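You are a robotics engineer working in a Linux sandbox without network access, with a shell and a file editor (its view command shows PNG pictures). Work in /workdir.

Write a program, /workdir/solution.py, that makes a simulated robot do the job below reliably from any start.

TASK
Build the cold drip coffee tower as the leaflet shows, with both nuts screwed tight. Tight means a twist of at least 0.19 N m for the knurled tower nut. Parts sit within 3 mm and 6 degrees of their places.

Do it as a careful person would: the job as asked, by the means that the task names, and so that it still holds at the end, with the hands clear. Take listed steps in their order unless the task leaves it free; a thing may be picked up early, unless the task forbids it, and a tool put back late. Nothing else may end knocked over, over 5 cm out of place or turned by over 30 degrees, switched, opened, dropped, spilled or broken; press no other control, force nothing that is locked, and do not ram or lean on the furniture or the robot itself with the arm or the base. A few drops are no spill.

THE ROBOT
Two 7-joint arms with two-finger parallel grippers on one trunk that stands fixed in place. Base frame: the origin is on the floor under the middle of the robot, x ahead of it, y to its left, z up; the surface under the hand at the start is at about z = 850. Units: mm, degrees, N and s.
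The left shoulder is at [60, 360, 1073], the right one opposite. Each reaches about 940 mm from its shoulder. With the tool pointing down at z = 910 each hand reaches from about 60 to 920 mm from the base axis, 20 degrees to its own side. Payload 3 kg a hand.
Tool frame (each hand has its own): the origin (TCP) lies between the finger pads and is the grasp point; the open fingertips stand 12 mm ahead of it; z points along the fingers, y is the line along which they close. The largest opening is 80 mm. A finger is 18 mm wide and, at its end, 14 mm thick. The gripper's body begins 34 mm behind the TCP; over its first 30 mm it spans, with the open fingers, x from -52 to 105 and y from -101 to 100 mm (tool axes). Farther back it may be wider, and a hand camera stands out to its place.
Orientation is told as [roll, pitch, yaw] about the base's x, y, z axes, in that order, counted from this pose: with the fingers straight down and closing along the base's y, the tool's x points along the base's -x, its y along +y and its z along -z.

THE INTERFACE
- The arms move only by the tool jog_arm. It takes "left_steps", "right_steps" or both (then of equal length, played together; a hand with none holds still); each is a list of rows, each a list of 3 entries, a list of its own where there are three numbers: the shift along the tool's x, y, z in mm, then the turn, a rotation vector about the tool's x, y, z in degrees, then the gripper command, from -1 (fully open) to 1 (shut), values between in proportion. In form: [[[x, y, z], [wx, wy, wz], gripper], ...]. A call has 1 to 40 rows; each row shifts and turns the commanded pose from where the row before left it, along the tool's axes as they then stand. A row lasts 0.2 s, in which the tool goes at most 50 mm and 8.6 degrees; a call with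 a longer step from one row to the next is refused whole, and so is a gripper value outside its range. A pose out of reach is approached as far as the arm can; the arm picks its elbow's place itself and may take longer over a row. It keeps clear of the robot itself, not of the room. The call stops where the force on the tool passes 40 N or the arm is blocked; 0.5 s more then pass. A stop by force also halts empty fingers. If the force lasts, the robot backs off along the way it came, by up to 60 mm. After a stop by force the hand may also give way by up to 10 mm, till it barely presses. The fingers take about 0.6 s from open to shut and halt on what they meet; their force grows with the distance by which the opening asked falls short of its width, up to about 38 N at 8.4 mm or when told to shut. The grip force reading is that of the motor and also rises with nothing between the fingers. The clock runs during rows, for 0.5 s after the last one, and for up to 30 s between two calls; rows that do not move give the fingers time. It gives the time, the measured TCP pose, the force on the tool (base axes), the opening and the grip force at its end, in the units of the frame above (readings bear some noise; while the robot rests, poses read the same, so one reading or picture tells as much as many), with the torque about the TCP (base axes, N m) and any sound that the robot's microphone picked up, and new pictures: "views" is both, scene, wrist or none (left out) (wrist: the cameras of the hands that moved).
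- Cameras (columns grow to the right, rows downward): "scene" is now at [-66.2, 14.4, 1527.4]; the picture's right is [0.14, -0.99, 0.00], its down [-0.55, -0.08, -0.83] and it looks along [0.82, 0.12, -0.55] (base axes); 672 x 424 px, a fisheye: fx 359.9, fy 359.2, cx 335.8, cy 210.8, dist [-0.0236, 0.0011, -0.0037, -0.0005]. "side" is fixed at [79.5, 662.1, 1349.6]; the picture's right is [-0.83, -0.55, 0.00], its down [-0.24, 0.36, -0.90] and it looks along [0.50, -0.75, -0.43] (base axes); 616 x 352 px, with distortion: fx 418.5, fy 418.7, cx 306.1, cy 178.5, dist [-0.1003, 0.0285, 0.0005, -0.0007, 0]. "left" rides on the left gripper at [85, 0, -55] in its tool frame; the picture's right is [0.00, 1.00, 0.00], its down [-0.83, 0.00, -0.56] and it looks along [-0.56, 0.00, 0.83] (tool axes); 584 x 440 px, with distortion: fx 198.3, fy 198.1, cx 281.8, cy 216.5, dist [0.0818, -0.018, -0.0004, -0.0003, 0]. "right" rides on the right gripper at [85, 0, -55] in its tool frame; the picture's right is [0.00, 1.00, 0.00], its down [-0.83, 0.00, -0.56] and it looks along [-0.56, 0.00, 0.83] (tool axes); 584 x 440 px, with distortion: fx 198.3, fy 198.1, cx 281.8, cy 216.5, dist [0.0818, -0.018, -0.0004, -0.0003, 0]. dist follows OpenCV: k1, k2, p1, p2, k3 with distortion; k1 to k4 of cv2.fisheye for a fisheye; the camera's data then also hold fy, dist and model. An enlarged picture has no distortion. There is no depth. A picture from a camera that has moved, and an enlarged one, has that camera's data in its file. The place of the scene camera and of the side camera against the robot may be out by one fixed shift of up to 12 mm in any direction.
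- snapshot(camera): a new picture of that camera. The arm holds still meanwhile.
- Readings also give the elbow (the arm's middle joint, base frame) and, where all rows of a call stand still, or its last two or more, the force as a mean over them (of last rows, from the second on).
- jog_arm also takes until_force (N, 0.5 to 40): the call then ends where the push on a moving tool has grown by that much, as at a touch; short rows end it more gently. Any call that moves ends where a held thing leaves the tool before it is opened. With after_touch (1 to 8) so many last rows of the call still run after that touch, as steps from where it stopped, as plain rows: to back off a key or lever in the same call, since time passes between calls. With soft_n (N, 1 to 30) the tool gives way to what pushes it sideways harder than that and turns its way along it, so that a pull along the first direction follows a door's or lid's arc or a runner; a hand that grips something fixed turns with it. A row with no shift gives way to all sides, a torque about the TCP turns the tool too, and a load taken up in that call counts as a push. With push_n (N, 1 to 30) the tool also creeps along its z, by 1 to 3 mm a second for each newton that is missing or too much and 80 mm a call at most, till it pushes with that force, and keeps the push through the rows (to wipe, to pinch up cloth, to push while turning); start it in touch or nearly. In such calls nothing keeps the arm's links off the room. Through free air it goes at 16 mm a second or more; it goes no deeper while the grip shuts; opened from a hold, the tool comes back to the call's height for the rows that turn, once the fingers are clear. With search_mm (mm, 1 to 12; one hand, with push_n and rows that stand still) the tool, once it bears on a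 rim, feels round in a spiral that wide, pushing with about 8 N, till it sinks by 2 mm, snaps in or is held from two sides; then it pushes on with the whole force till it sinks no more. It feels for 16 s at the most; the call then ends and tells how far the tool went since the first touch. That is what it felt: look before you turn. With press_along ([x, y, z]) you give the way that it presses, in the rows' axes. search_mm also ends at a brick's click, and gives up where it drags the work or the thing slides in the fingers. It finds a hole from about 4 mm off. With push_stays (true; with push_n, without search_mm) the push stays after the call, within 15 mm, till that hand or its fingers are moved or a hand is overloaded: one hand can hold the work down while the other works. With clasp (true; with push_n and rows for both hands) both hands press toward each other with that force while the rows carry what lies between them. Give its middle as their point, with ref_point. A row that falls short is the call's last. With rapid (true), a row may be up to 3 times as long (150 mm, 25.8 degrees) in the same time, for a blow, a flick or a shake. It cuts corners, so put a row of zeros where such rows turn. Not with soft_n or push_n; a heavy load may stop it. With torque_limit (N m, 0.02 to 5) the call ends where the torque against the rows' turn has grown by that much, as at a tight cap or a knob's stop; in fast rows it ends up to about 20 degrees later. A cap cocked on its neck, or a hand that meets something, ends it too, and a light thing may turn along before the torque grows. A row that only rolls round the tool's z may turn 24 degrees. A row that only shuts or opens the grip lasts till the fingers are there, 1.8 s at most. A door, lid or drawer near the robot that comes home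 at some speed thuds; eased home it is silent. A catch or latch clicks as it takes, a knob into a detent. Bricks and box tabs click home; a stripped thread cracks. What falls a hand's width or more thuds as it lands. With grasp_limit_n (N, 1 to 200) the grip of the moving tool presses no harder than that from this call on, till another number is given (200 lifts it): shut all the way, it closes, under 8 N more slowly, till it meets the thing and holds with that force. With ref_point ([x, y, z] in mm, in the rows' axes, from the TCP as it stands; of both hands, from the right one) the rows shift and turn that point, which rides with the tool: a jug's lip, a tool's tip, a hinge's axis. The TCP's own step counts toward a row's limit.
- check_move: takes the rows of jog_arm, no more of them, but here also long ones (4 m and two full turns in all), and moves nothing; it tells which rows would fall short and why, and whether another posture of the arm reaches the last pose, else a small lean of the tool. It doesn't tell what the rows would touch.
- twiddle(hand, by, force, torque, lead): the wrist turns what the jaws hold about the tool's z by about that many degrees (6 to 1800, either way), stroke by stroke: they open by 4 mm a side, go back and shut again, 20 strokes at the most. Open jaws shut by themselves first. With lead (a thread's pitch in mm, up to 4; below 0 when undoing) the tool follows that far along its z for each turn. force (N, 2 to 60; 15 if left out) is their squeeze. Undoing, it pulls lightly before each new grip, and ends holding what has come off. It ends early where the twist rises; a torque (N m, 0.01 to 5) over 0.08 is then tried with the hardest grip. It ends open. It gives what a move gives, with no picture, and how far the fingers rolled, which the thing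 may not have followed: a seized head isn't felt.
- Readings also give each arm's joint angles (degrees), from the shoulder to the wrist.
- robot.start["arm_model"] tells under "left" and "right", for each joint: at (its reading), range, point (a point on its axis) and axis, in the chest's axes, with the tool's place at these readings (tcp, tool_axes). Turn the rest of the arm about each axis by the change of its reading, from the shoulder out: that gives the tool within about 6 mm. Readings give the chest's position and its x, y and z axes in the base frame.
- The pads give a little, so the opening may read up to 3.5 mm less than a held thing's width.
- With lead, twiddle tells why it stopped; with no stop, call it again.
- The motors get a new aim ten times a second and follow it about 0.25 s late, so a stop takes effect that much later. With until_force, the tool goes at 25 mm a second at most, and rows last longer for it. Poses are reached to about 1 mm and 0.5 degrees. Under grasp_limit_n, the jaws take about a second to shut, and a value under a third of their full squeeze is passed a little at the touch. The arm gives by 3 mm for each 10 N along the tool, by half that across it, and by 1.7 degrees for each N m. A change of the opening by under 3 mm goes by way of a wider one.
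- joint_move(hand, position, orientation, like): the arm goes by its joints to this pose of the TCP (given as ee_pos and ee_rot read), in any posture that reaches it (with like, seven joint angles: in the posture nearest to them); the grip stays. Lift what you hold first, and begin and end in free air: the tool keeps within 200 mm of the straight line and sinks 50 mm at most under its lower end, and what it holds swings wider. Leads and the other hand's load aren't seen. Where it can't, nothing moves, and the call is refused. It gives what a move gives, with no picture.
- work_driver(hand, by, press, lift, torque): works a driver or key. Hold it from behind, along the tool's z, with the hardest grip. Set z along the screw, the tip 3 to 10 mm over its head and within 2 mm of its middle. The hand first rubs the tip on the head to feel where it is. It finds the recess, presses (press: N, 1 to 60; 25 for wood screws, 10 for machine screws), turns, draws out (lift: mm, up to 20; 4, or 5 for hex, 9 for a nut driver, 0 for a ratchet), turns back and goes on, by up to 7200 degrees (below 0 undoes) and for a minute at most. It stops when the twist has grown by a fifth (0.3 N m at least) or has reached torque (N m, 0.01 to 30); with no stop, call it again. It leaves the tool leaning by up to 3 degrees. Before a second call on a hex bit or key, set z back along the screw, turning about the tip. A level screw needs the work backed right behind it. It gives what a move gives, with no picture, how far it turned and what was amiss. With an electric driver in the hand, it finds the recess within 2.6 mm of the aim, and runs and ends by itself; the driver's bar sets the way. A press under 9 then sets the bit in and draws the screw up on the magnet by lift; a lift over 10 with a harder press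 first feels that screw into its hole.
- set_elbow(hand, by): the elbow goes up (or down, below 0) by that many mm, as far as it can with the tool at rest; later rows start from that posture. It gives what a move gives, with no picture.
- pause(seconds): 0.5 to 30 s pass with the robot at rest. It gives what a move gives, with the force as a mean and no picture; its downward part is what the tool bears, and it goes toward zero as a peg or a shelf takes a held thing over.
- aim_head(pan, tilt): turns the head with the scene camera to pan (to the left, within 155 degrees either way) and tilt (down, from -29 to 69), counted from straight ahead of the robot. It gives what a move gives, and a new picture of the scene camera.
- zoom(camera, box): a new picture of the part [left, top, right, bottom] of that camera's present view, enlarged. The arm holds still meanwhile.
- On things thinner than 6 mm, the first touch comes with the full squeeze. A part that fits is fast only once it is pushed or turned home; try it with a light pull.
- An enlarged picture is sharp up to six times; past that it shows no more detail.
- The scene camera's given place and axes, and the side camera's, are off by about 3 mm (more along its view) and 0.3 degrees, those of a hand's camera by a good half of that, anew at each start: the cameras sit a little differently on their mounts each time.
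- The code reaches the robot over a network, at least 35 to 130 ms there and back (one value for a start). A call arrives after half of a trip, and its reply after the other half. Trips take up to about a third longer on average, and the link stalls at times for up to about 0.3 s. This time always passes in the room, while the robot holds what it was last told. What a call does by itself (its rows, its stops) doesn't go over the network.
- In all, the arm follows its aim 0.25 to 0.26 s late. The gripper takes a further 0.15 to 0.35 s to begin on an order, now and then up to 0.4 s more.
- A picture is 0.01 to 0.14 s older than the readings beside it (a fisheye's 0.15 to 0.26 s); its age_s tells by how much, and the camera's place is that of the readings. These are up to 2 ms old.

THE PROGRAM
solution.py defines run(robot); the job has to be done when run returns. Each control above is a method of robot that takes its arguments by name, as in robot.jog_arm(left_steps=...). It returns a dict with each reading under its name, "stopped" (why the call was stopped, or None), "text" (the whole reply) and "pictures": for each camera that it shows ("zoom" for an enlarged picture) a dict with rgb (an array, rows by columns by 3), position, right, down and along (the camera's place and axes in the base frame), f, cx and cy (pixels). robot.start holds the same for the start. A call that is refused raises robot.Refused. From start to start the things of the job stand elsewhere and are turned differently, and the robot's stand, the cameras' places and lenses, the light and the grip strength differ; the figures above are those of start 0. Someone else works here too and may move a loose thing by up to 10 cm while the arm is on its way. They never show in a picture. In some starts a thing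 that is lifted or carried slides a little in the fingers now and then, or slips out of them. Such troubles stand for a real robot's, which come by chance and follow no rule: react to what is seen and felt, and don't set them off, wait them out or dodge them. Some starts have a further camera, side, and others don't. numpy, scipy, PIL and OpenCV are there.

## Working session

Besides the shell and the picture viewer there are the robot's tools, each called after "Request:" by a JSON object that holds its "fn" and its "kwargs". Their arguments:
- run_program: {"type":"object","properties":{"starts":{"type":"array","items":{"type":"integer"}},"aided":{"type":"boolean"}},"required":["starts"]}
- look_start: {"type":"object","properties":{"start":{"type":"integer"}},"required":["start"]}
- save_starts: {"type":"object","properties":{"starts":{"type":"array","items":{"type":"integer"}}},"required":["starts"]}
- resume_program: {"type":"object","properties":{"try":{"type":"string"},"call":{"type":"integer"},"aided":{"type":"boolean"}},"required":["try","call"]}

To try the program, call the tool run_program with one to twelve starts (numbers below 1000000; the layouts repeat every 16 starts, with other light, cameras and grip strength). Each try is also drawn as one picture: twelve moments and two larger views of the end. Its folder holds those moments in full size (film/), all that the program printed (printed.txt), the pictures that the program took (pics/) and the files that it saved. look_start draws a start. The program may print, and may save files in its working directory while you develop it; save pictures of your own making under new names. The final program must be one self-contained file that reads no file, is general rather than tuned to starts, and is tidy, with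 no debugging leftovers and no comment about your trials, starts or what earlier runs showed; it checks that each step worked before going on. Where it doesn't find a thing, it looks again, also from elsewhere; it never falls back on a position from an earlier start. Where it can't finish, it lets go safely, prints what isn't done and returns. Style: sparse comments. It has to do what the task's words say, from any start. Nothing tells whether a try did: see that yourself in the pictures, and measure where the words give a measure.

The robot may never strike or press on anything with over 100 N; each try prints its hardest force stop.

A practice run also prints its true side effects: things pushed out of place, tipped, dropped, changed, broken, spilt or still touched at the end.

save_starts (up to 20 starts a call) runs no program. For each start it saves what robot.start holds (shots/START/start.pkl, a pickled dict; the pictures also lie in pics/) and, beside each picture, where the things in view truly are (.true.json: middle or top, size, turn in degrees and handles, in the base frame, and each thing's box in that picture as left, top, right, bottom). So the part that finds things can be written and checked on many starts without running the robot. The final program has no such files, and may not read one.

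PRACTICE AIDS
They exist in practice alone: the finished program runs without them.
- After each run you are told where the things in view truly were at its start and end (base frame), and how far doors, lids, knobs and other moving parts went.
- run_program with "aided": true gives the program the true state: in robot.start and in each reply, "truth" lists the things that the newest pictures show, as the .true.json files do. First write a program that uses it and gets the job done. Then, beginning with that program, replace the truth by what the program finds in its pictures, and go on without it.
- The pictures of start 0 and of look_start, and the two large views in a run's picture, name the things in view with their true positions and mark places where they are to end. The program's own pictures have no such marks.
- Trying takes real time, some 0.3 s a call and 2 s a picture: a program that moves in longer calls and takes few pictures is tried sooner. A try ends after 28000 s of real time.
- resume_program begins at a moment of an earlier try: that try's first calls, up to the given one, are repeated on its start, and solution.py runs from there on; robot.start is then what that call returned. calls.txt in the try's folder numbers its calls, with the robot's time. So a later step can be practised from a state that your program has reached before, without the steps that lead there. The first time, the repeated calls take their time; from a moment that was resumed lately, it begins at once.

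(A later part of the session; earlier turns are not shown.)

View /workdir/pics/s.png

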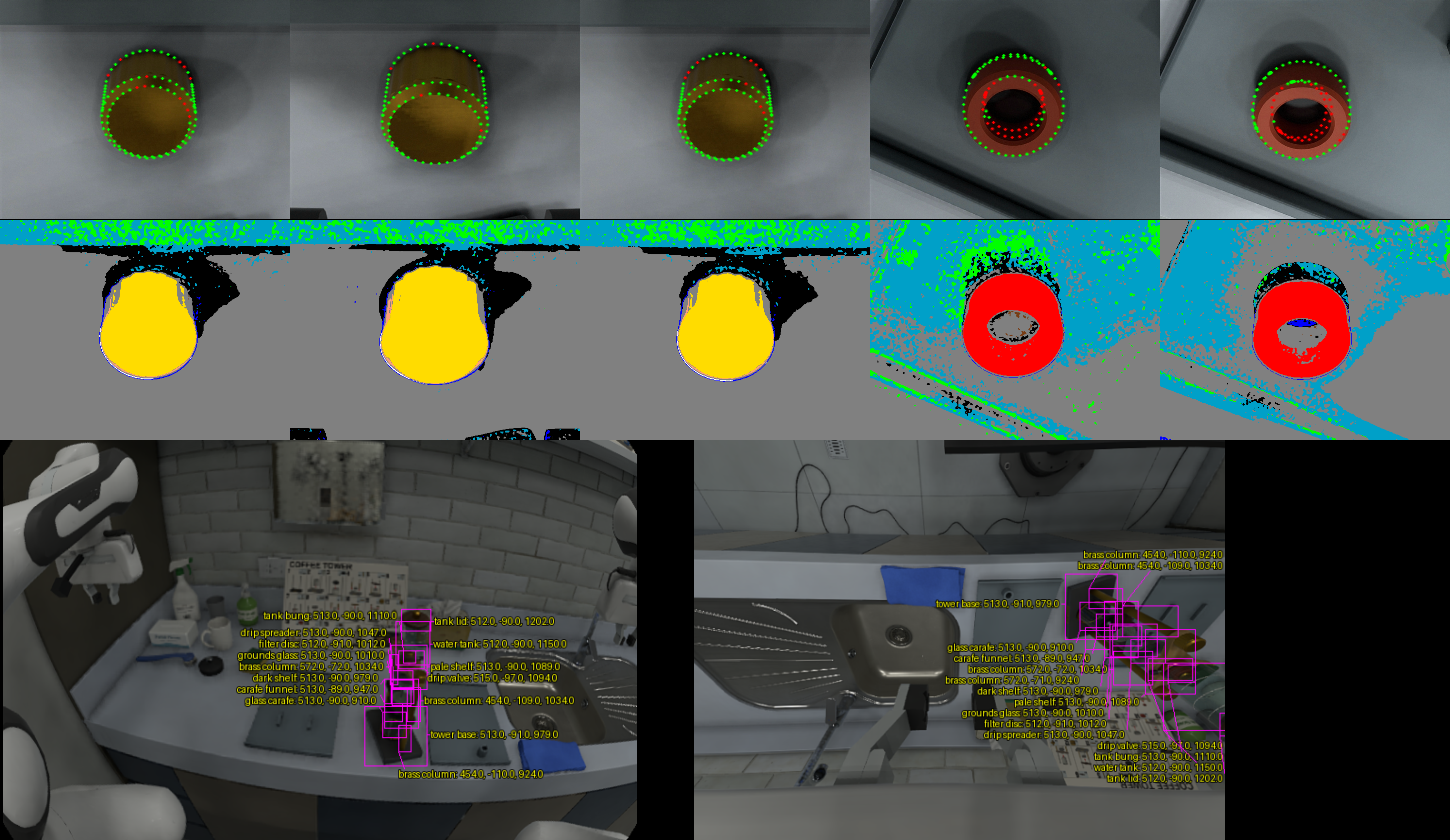

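```bash
cd /workdir; ls; wc -l src/*; ls dev
```

```text
data
dev
keep
pics
runs
shots
solution.py
src
start0
  112 src/10_geometry.py
  127 src/20_chain.py
  204 src/30_shapes.py
  254 src/40_vision.py
  201 src/45_find.py
  112 src/50_arm.py
  250 src/60_plan.py
  434 src/70_job.py
 1694 total
ba.py
base0.py
both.sh
build.py
collect.py
dims.py
ed.py
ep.py
hook.py
lg
off.py
rect.py
sheet.py
stats.py
t1.py
t10.py
t2.py
t3.py
t4.py
t5.py
t6.py
t7.py
t8.py
t9.py
```

```bash
cd /workdir; cat src/10_geometry.py src/20_chain.py src/30_shapes.py
```

```text
"""Builds the cold drip coffee tower. Units: mm, degrees, N. Poses are 4x4 matrices in the base frame."""
import itertools
from contextlib import suppress
from dataclasses import dataclass
from functools import cache, cached_property

import cv2
import numpy as np
from scipy.sparse.csgraph import dijkstra
from scipy.spatial import cKDTree
from scipy.spatial.transform import Rotation

X, Y, Z = np.eye(3)
COUNTER = 850
WORK_AREA = (270, -620), (1020, 620)


class Trouble(Exception):
    """A step did not work out."""


class Blocked(Trouble):
    """An arm cannot go where it should."""


# ---------------------------------------------------------------- geometry

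def unit(v):
    v = np.asarray(v, float)
    return v / np.maximum(np.linalg.norm(v, axis=-1, keepdims=True), 1e-12)


def norm(v):
    return np.sqrt(np.einsum('...i,...i', v, v))


def pose(p=(0, 0, 0), rot=None):
    T = np.eye(4)
    T[:3, 3] = p
    if rot is not None:
        T[:3, :3] = rot
    return T


def shift(x=0.0, y=0.0, z=0.0):
    return pose((x, y, z))


def turn(rotvec):
    return pose(rot=cv2.Rodrigues(np.radians(np.asarray(rotvec, float)))[0])


def rotvec(T):
    return Rotation.from_matrix(T[..., :3, :3]).as_rotvec(degrees=True)


def inv(T):
    return np.linalg.inv(T)


def apply(T, points):
    return np.asarray(points, float) @ T[:3, :3].T + T[:3, 3]


def blend(A, B, s):
    T = turn(s * rotvec(B @ inv(A))) @ A
    T[:3, 3] = (1 - s) * A[:3, 3] + s * B[:3, 3]
    return T


def wrap(angle, period=360):
    return (angle + period / 2) % period - period / 2


def heading(v):
    return np.degrees(np.arctan2(v[..., 1], v[..., 0]))


def lean(T):
    return np.degrees(np.arccos(np.clip(T[..., 2, 2], -1, 1)))


def circle(n):
    a = np.arange(n) * 2 * np.pi / n
    return np.stack([np.cos(a), np.sin(a), 0 * a], -1)


def corners(lo, hi):
    return np.array(list(itertools.product(*zip(lo, hi))), float)


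def align(a, b):
    """The least turn that takes direction a to b."""
    axis = np.cross(a, b)
    return turn(unit(axis) * np.degrees(np.arctan2(norm(axis), np.dot(a, b))))


def about(point, T):
    return pose(point) @ T @ pose(-np.asarray(point))


def thinned(points, grain):
    return points[np.unique(np.floor(points[:, :3] / grain) @ (1, 1e3, 1e6), return_index=True)[1]]


def as_balls(points, radius=0):
    return np.column_stack([points, np.full(len(points), float(radius))])


DOWN = pose(rot=np.diag([-1.0, 1.0, -1.0]))


# ---------------------------------------------------------------- the arm's shape and kinematics

HAND_BODY = np.array([
    [[-21, -102, -118], [21, 102, -34]], [[-29, -45, -115], [29, 45, -75]], [[-53, -17, -85], [-20, 17, -45]],
    [[74, -14, -89], [112, 14, -51]], [[20, -7, -102], [85, 7, -68]], [[-26, -92, -157], [26, 92, -113]]], float)
CAMERA_MOUNT = shift(85, 0, -55) @ turn(-34.216 * Y) @ turn(90 * Z)


def hand_boxes(width):
    """Boxes (low and high corner, tool frame) of the hand; the first two are the pads."""
    boxes = []
    for half, y0, y1, z0, z1 in ((9, 0, 14.5, -6, 12), (10, 9, 21, -16, -6), (10.5, 11, 26.5, -34, -16)):
        y0, y1 = y0 + width / 2, y1 + width / 2
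        boxes += [[[-half, y0, z0], [half, y1, z1]], [[-half, -y1, z0], [half, -y0, z1]]]
    return np.concatenate([boxes, HAND_BODY])


def hand_gap(tools, boxes, balls):
    """Least distance from the hand, at each tool pose, to the balls (x, y, z, radius)."""
    gaps = np.full(len(tools), 99.0)
    mid, half = (a.T[..., None].astype('f') for a in (boxes.mean(1), np.ptp(boxes, axis=1) / 2))
    centres, radii = np.ascontiguousarray(balls.T[:3], 'f'), balls[:, 3].astype('f')
    for i, T in enumerate(np.float32(tools)):
        p = T[:3, :3].T @ (centres - T[:3, 3:])
        near = (np.abs(p - np.float32([[30], [0], [-140]])) - radii < [[120], [135], [190]]).all(0)
        if near.any():
            p = np.ascontiguousarray(p[:, near])
            squares = (np.maximum(np.abs(p[:, None] - mid) - half, 0) ** 2).sum(0).min(0)
            wrist = np.maximum(np.hypot(*p[:2]) - 45, 0) ** 2 + np.maximum(np.abs(p[2] + 201) - 89, 0) ** 2
            gaps[i] = min(99, (np.sqrt(np.minimum(squares, wrist)) - radii[near]).min())
    return gaps


def segment_gap(a, b, points):
    """Distances (segments by points) from the segments a-b to the points."""
    ab = b - a
    rel = points[None] - a[:, None]
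    s = np.clip(np.einsum('nmk,nk->nm', rel, ab) / (ab * ab).sum(1)[:, None], 0, 1)
    return norm(rel - s[..., None] * ab[:, None])


class Chain:
    """Kinematics of one arm, for many postures at once."""

    def __init__(self, start, side):
        model, chest = start['arm_model'][side], pose(start['chest position'], np.transpose(start['chest axes']))
        self.at = np.array(model['at'])
        self.low, self.high = np.transpose(model['range'])
        self.points = apply(chest, model['point'])
        self.axes = unit(model['axis']) @ chest[:3, :3].T
        self.tool = chest @ pose(model['tcp'], Rotation.from_matrix(np.transpose(model['tool_axes'])).as_matrix())
        self.inward = 1 if side == 'right' else -1

    def forward(self, q):
        rot, origin = np.tile(np.eye(3), (len(q), 1, 1)), np.zeros((len(q), 3))
        points, axes = [], []
        for point, axis, angle in zip(self.points, self.axes, np.radians(q - self.at).T[..., None, None]):
            points.append(rot @ point + origin)
            axes.append(rot @ axis)
            K = np.cross(np.eye(3), axis)
            rot = rot @ (np.eye(3) + np.sin(angle) * K + (1 - np.cos(angle)) * (K @ K))
            origin = points[-1] - rot @ point
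        T = np.tile(np.eye(4), (len(q), 1, 1))
        T[:, :3, :3], T[:, :3, 3] = rot, origin
        return T @ self.tool, np.stack(points, 1), np.stack(axes, 1)

    def solve(self, q, goals, rounds=12):
        """The postures that least joint motion leads to from q, and whether they reach the goals."""
        q, miss = np.array(q, float), np.zeros(len(q))
        todo = np.arange(len(q))
        for _ in range(rounds):
            T, points, axes = self.forward(q[todo])
            spin = np.radians(rotvec(goals[todo, :3, :3] @ T[:, :3, :3].transpose(0, 2, 1)))
            error = np.hstack([(goals[todo, :3, 3] - T[:, :3, 3]) / 400, spin])
            J = np.concatenate([np.cross(axes, T[:, None, :3, 3] - points) / 400, axes], 2)
            step = (J @ np.linalg.solve(J.transpose(0, 2, 1) @ J + 1e-3 * np.eye(6), error[..., None]))[..., 0]
            q[todo] += np.degrees(step / np.maximum(1, np.abs(step).max(1, keepdims=True) / 0.5))
            miss[todo] = norm(error)
            todo = todo[miss[todo] > 1e-3]
            if not len(todo):
                break
        return q, miss < 3e-3

    def slack(self, q):
        """Degrees left before a joint's end or a stretched elbow."""
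        return np.minimum(np.minimum(q - self.low, self.high - q).min(-1), 2 * (q[..., 3] - 36))

    def postures(self, goals, swings=(0, 45, 85, -40)):
        """Postures with the elbow at several heights: the index of the goal that each reaches, and its joints."""
        index = np.repeat(np.arange(len(goals)), len(swings))
        swing = np.tile(swings, len(goals))
        wrists = goals[index, :3, 3] - 207 * goals[index, :3, 2] - self.points[0]
        q = np.tile([0.0, 15, 0, 95, 0, 75, 0], (len(index), 1))
        q[:, 0] = self.inward * heading(wrists)
        q += swing[:, None] * np.array([-0.7, 0, 1, 0, -0.4, 0, 0]) + np.abs(swing)[:, None] * np.eye(7)[1] * 0.3
        T, _, axes = self.forward(q)
        roll = heading(np.einsum('nki,nk->ni', T[:, :3, :3], goals[index, :3, 0]))
        q[:, 6] += roll * np.sign((axes[:, 6] * T[:, :3, 2]).sum(1))
        q, reached = self.solve(q, goals[index], 25)
        middle = (self.low + self.high) / 2
        q = middle + wrap(q - middle)
        good = reached & (self.slack(q) > 8)
        return index[good], q[good]

    def links(self, q):
        """The arm above the hand as capsules (ends and radius)."""
        _, points, axes = self.forward(q)
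        shoulder, elbow, wrist = points[:, 1], points[:, 3], points[:, 5]
        fore = axes[:, 4] * np.sign((axes[:, 4] * (wrist - elbow)).sum(1, keepdims=True))
        side = axes[:, 5] * self.inward
        return [(shoulder, elbow, 72), (elbow - 55 * axes[:, 3], elbow + 55 * axes[:, 3], 62),
                (wrist - 384 * fore, wrist - 225 * fore, 58), (wrist - 220 * fore + 45 * side, wrist + 80 * side, 50),
                (wrist - 12 * side, wrist + 85 * side, 57)]

    def arm_gap(self, q, balls, floor):
        gap = np.full(len(q), 99.0)
        for a, b, radius in self.links(q)[1:]:
            gap = np.minimum(gap, np.minimum(a[:, 2], b[:, 2]) - radius - floor)
            ends = np.vstack([a, b])
            reach = radius + 40 + balls[:, 3:]
            near = balls[((balls[:, :3] > ends.min(0) - reach) & (balls[:, :3] < ends.max(0) + reach)).all(1)]
            for i in range(0, len(q) if len(near) else 0, 200):
                d = segment_gap(a[i:i + 200], b[i:i + 200], near[:, :3]) - near[:, 3] - radius
                gap[i:i + 200] = np.minimum(gap[i:i + 200], d.min(1))
        return gap


# ---------------------------------------------------------------- shapes of the parts

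def along_polygon(polygon, step):
    """Evenly spread points on a closed polygon, and its direction at each."""
    sides = np.roll(polygon, -1, 0) - polygon
    ends = np.cumsum(norm(sides))
    count = max(8, int(ends[-1] / step))
    s = (np.arange(count) + 0.5) * ends[-1] / count
    i = np.searchsorted(ends, s)
    return polygon[i] + sides[i] - unit(sides[i]) * (ends[i] - s)[:, None], unit(sides[i])


def raised(points, z):
    return np.column_stack([points, np.full(len(points), float(z))])


class Stencil:
    """A filled polygon with holes, shrunk a little so that its own edge doesn't count as inside."""

    def __init__(self, polygons):
        self.low = polygons[0].min(0) - 1
        mask = np.zeros((5 * (polygons[0].max(0) + 1 - self.low)).astype(int)[::-1], np.uint8)
        cv2.fillPoly(mask, [np.rint(5 * (p - self.low)).astype(np.int32) for p in polygons], 1)
        self.mask = cv2.erode(mask, np.ones((3, 3))) > 0

    def covers(self, a, b):
        rows = np.clip(5 * (b - self.low[1]) + 0.5, 0, self.mask.shape[0] - 1).astype(int)
        columns = np.clip(5 * (a - self.low[0]) + 0.5, 0, self.mask.shape[1] - 1).astype(int)
        return self.mask[rows, columns]


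class Turned:
    """A solid of revolution about z; the profile (radius, z) runs up the outside and down the inside."""

    def __init__(self, tone, *profile):
        self.tone, self.profile = tone, np.array(profile, float)
        self.stencil = Stencil([self.profile - (self.profile[:, :1] == 0) * [1, 0]])
        spots = np.vstack([self.profile, along_polygon(self.profile, 6)[0]])
        self.skin = np.vstack([r * circle(4 * int(1 + r / 3.5)) + z * Z for r, z in spots if r > 0])
        self.bounds = np.array([self.skin.min(0), self.skin.max(0)])

    def inside(self, p):
        return self.stencil.covers(np.hypot(p[..., 0], p[..., 1]), p[..., 2])

    def edges(self, eye, step):
        points, tangents = [], []
        for (r, z), (r1, z1) in zip(self.profile, np.roll(self.profile, -1, 0)):
            if r > 0:
                ring = circle(max(10, int(2 * np.pi * r / step)))
                points.append(r * ring + z * Z)
                tangents.append(ring[:, [1, 0, 2]] * (-1, 1, 0))
            if abs(z1 - z) > 2.5 and r > 0:
                cosine = (r + (r1 - r) * (eye[2] - z) / (z1 - z)) / max(np.hypot(*eye[:2]), 1e-6)
                s = (np.arange(count := 1 + int(abs(z1 - z) / step))[:, None] + 0.5) / count
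                for side in (-1, 1) if abs(cosine) < 1 else ():
                    angle = np.arctan2(eye[1], eye[0]) + side * np.arccos(cosine)
                    out = np.array([np.cos(angle), np.sin(angle), 0])
                    line = (r1 - r) * out + (z1 - z) * Z
                    points.append(r * out + z * Z + s * line)
                    tangents.append(np.tile(unit(line), (count, 1)))
        return np.vstack(points), np.vstack(tangents)


class Plate:
    """An outline with holes, drawn out from one height to another."""

    def __init__(self, tone, heights, *polygons):
        self.tone, self.heights, self.polygons = tone, heights, [np.array(p, float) for p in polygons]
        self.stencil = Stencil(self.polygons)
        rim = self.edges(None, 5)[0]
        low, high = self.bounds = np.array([rim.min(0), rim.max(0)])
        grid = np.mgrid[low[0] + 3:high[0]:6, low[1] + 3:high[1]:6].reshape(2, -1)
        self.skin = np.vstack([rim, raised(grid.T[self.stencil.covers(*grid)], heights[1])])

    def inside(self, p):
        low, high = self.heights
        return self.stencil.covers(p[..., 0], p[..., 1]) & (p[..., 2] > low + 0.2) & (p[..., 2] < high - 0.2)

    def edges(self, eye, step):
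        points, tangents = map(np.vstack, zip(*(along_polygon(p, step) for p in self.polygons)))
        return np.vstack([raised(points, z) for z in self.heights]), np.tile(raised(tangents, 0), (2, 1))


class Shape:
    """A rigid thing made of solids, each given alone or with its pose."""

    def __init__(self, *solids):
        self.solids = [s if isinstance(s, tuple) else (s, np.eye(4)) for s in solids]
        self.skin = np.vstack([apply(T, s.skin) for s, T in self.solids])
        self.tones = list(dict.fromkeys(s.tone for s, _ in self.solids))
        self.height, self.radius = self.skin[:, 2].max(), norm(self.skin[:, :2]).max()
        self.middle = self.height / 2 * Z
        self.size = norm(self.skin - self.middle).max()

    def placed(self, T):
        return [(s, T @ own) for s, own in self.solids]

    def hides(self, points, eye):
        """Which of the points (own frame) it hides from the eye."""
        hidden = np.zeros(len(points), bool)
        for solid, T in self.solids:
            if solid.tone != 'glass':
                start, ray = apply(inv(T), points), unit(eye - points) @ T[:3, :3] + 1e-9
                a, b = (solid.bounds[:, None] - start) / ray
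                enter, leave = np.maximum(np.minimum(a, b).max(1), 0.6), np.maximum(a, b).min(1)
                cut = (enter < leave) & ~hidden
                steps = np.linspace(enter[cut], leave[cut], 24, axis=1)[..., None]
                hidden[cut] = solid.inside(start[cut, None] + steps * ray[cut, None]).any(1)
        return hidden

    def edges(self, eye, step):
        """Points on the edges and outlines that the eye (own frame) sees, and their directions."""
        found = [(T, *s.edges(apply(inv(T), eye), step)) for s, T in self.solids]
        points = np.vstack([apply(T, p) for T, p, _ in found])
        tangents = np.vstack([t @ T[:3, :3].T for T, _, t in found])
        shown = ~self.hides(points, eye)
        return points[shown], tangents[shown]


def arc(x, radius, first=0, last=345):
    a = np.radians(np.linspace(first, last, 1 + int((last - first) / 10)))
    return np.column_stack([x + radius * np.cos(a), radius * np.sin(a)])


def shelf(tone, hole):
    half = np.vstack([arc(ROD_X, 14, -90, 90), arc(0, 30, 27.8, 152.2)])
    return Shape(Plate(tone, (0, 10), np.vstack([half, -half]), arc(0, hole), arc(ROD_X, 4.8), arc(-ROD_X, 4.8)))


ROD_X, ROD_TOP, DECK = 62, 258, 24
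TRAY, PEG_TOP = 8, 30
ROD = Turned('steel', (0, DECK), (4, DECK), (4, ROD_TOP - 2.4), (2.9, ROD_TOP), (0, ROD_TOP))
BASE = Shape(Plate('black', (4.2, DECK - 0.5), np.array([(1, 1), (-1, 1), (-1, -1), (1, -1)]) * (84.85, 49.85)),
             Turned('brass', (30, DECK), (34, DECK), (34, 31), (31, 31), (30, 30)),
             (ROD, shift(ROD_X)), (ROD, shift(-ROD_X)))
NAME_PLATE = np.array([(x, -50, z) for x in range(-27, 28, 3) for z in (10, 14, 18)], float)
CARAFE = Shape(Turned('glass', (0, 0), (29, 0), (29, 72), (26, 72), (26, 4), (0, 4)))
FUNNEL = Shape(Turned('black', (5.3, 0), (25, 0), (25, 6), (29.4, 6), (29.4, 16), (5.3, 2)))
COLUMN = Shape(Turned('brass', (5.7, 0), (7.3, 0), (7.3, 100), (5.7, 100), (4.5, 98.8), (4.5, 1.2)))
DARK_SHELF, PALE_SHELF = shelf('walnut', 16), shelf('beech', 7.5)
SHELF_RESTS = np.array([(x * side, y, 0) for x in range(36, 45, 2) for y in range(-25, 26, 2) for side in (1, -1)])
GLASS = Shape(Turned('glass', (3.5, 0), (15, 0), (15, 10), (25, 10), (25, 72), (22, 72), (22, 14), (3.5, 14)))
FILTER = Shape(Turned('cream', (0, 0), (21, 0), (21, 4), (0, 4)),
               Turned('steel', (0, 4), (2.5, 4), (2.5, 38.5), (6, 38.5), (6, 48), (5, 49), (0, 49)))
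SPREADER = Shape(Turned('steel', (0, 0), (21, 0), (21, 6), (26.3, 6), (26.3, 16), (25.3, 16), (19.5, 6), (19.5, 1.2),
                        (0, 1.2)))
NUT = Shape(Turned('brass', (4.5, 0), (12.7, 0), (12.7, 16.5), (11, 18.5), (0, 18.5), (0, 16), (4.5, 16)))
VALVE_BODY = Shape(Turned('brass', (0, 0), (2, 0), (6.6, 8), (6.6, 24.5), (20, 24.5), (20, 33.5), (19, 34.5), (8, 34.5),
                          (8, 47), (7, 48), (0, 48)))
KNOB = Shape(Turned('black', (0, 0), (4.6, 0), (4.6, 9), (0, 9)))
KNOB_PLACE = shift(0, -26, 29.5) @ turn(90 * X)
VALVE = Shape(*VALVE_BODY.solids, *KNOB.placed(KNOB_PLACE))
BUNG = Shape(Turned('red', (8.5, 0.3), (13.8, 0.3), (13.8, 11.5), (8.5, 11.5)))
TANK = Shape(Turned('glass', (14.5, 0), (19, 0), (19, 12), (29, 12), (29, 38), (29, 58), (29, 78), (29, 92), (26, 92),
                    (26, 16), (14.5, 16)))
LID = Shape(Turned('walnut', (0, 0), (25.3, 0), (25.3, 7), (29.5, 7), (29.5, 11), (27.5, 13), (0, 13)),
            Turned('brass', (0, 13), (7.7, 13), (7.7, 25.3), (6, 27), (0, 27)))
HOLDER = Shape(Turned('shade', (0, 0), (12.7, 0), (12.7, 25), (7.7, 25), (0, 25)))


@dataclass(eq=False)
class Kind:
    name: str
    shape: Shape
    usual: float  # the merit of a clear sighting
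    grips: tuple  # width and height of the places to hold it, the best first
    leans: tuple = ()  # how it can lie when it has fallen over
    period: int = 0  # the turn after which it looks the same; 0 if it is round
    reversible: bool = False


KINDS = {kind.name: kind for kind in (
    Kind('base', BASE, 0.54, (), period=180),
    Kind('holder', HOLDER, 0.5, ()),
    Kind('carafe', CARAFE, 0.38, ((58, 61), (58, 66), (58, 38)), (90, 180)),
    Kind('funnel', FUNNEL, 0.54, ((58.8, 16.2), (58.8, 19), (58.8, 11), (58.8, 4)), (18, 180)),
    Kind('column', COLUMN, 0.53, ((14.6, 89), (14.6, 95), (14.6, 72)), (90,), reversible=True),
    Kind('dark shelf', DARK_SHELF, 0.5, ((60, 7), (60, 11)), period=180, reversible=True),
    Kind('pale shelf', PALE_SHELF, 0.6, ((60, 7), (60, 11)), period=180, reversible=True),
    Kind('grounds glass', GLASS, 0.31, ((50, 61), (50, 66), (50, 38)), (90, 180)),
    Kind('filter', FILTER, 0.5, ((12, 48), (12, 44)), (109,)),
    Kind('spreader', SPREADER, 0.5, ((52.6, 16.2), (52.6, 19), (52.6, 11), (52.6, 4)), (18, 180)),
    Kind('nut', NUT, 0.56, ((25.4, 13), (25.4, 16), (25.4, 19), (25.4, 9), (25.4, 4)), (24, 90, 180)),
    Kind('valve', VALVE, 0.47, ((16, 45), (16, 48), (16, 50), (40, 32), (13.2, 13)), (28, 53, 131, 180), period=360),
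    Kind('bung', BUNG, 0.62, ((27.6, 11), (27.6, 13.5), (27.6, 16), (27.6, 6)), (24, 90), reversible=True),
    Kind('tank', TANK, 0.27, ((58, 81), (58, 86), (58, 50)), (90, 180)),
    Kind('lid', LID, 0.5, ((15.4, 24), (15.4, 27.5), (59, 10)), (18, 147, 180)))}


@dataclass(eq=False)
class Part:
    kind: Kind
    pose: np.ndarray
    seat: np.ndarray = None  # its pose on the tower's base, once it is built in

    @property
    def middle(self):
        return apply(self.pose, self.kind.shape.middle)

    @property
    def skin(self):
        return apply(self.pose, self.kind.shape.skin)
```

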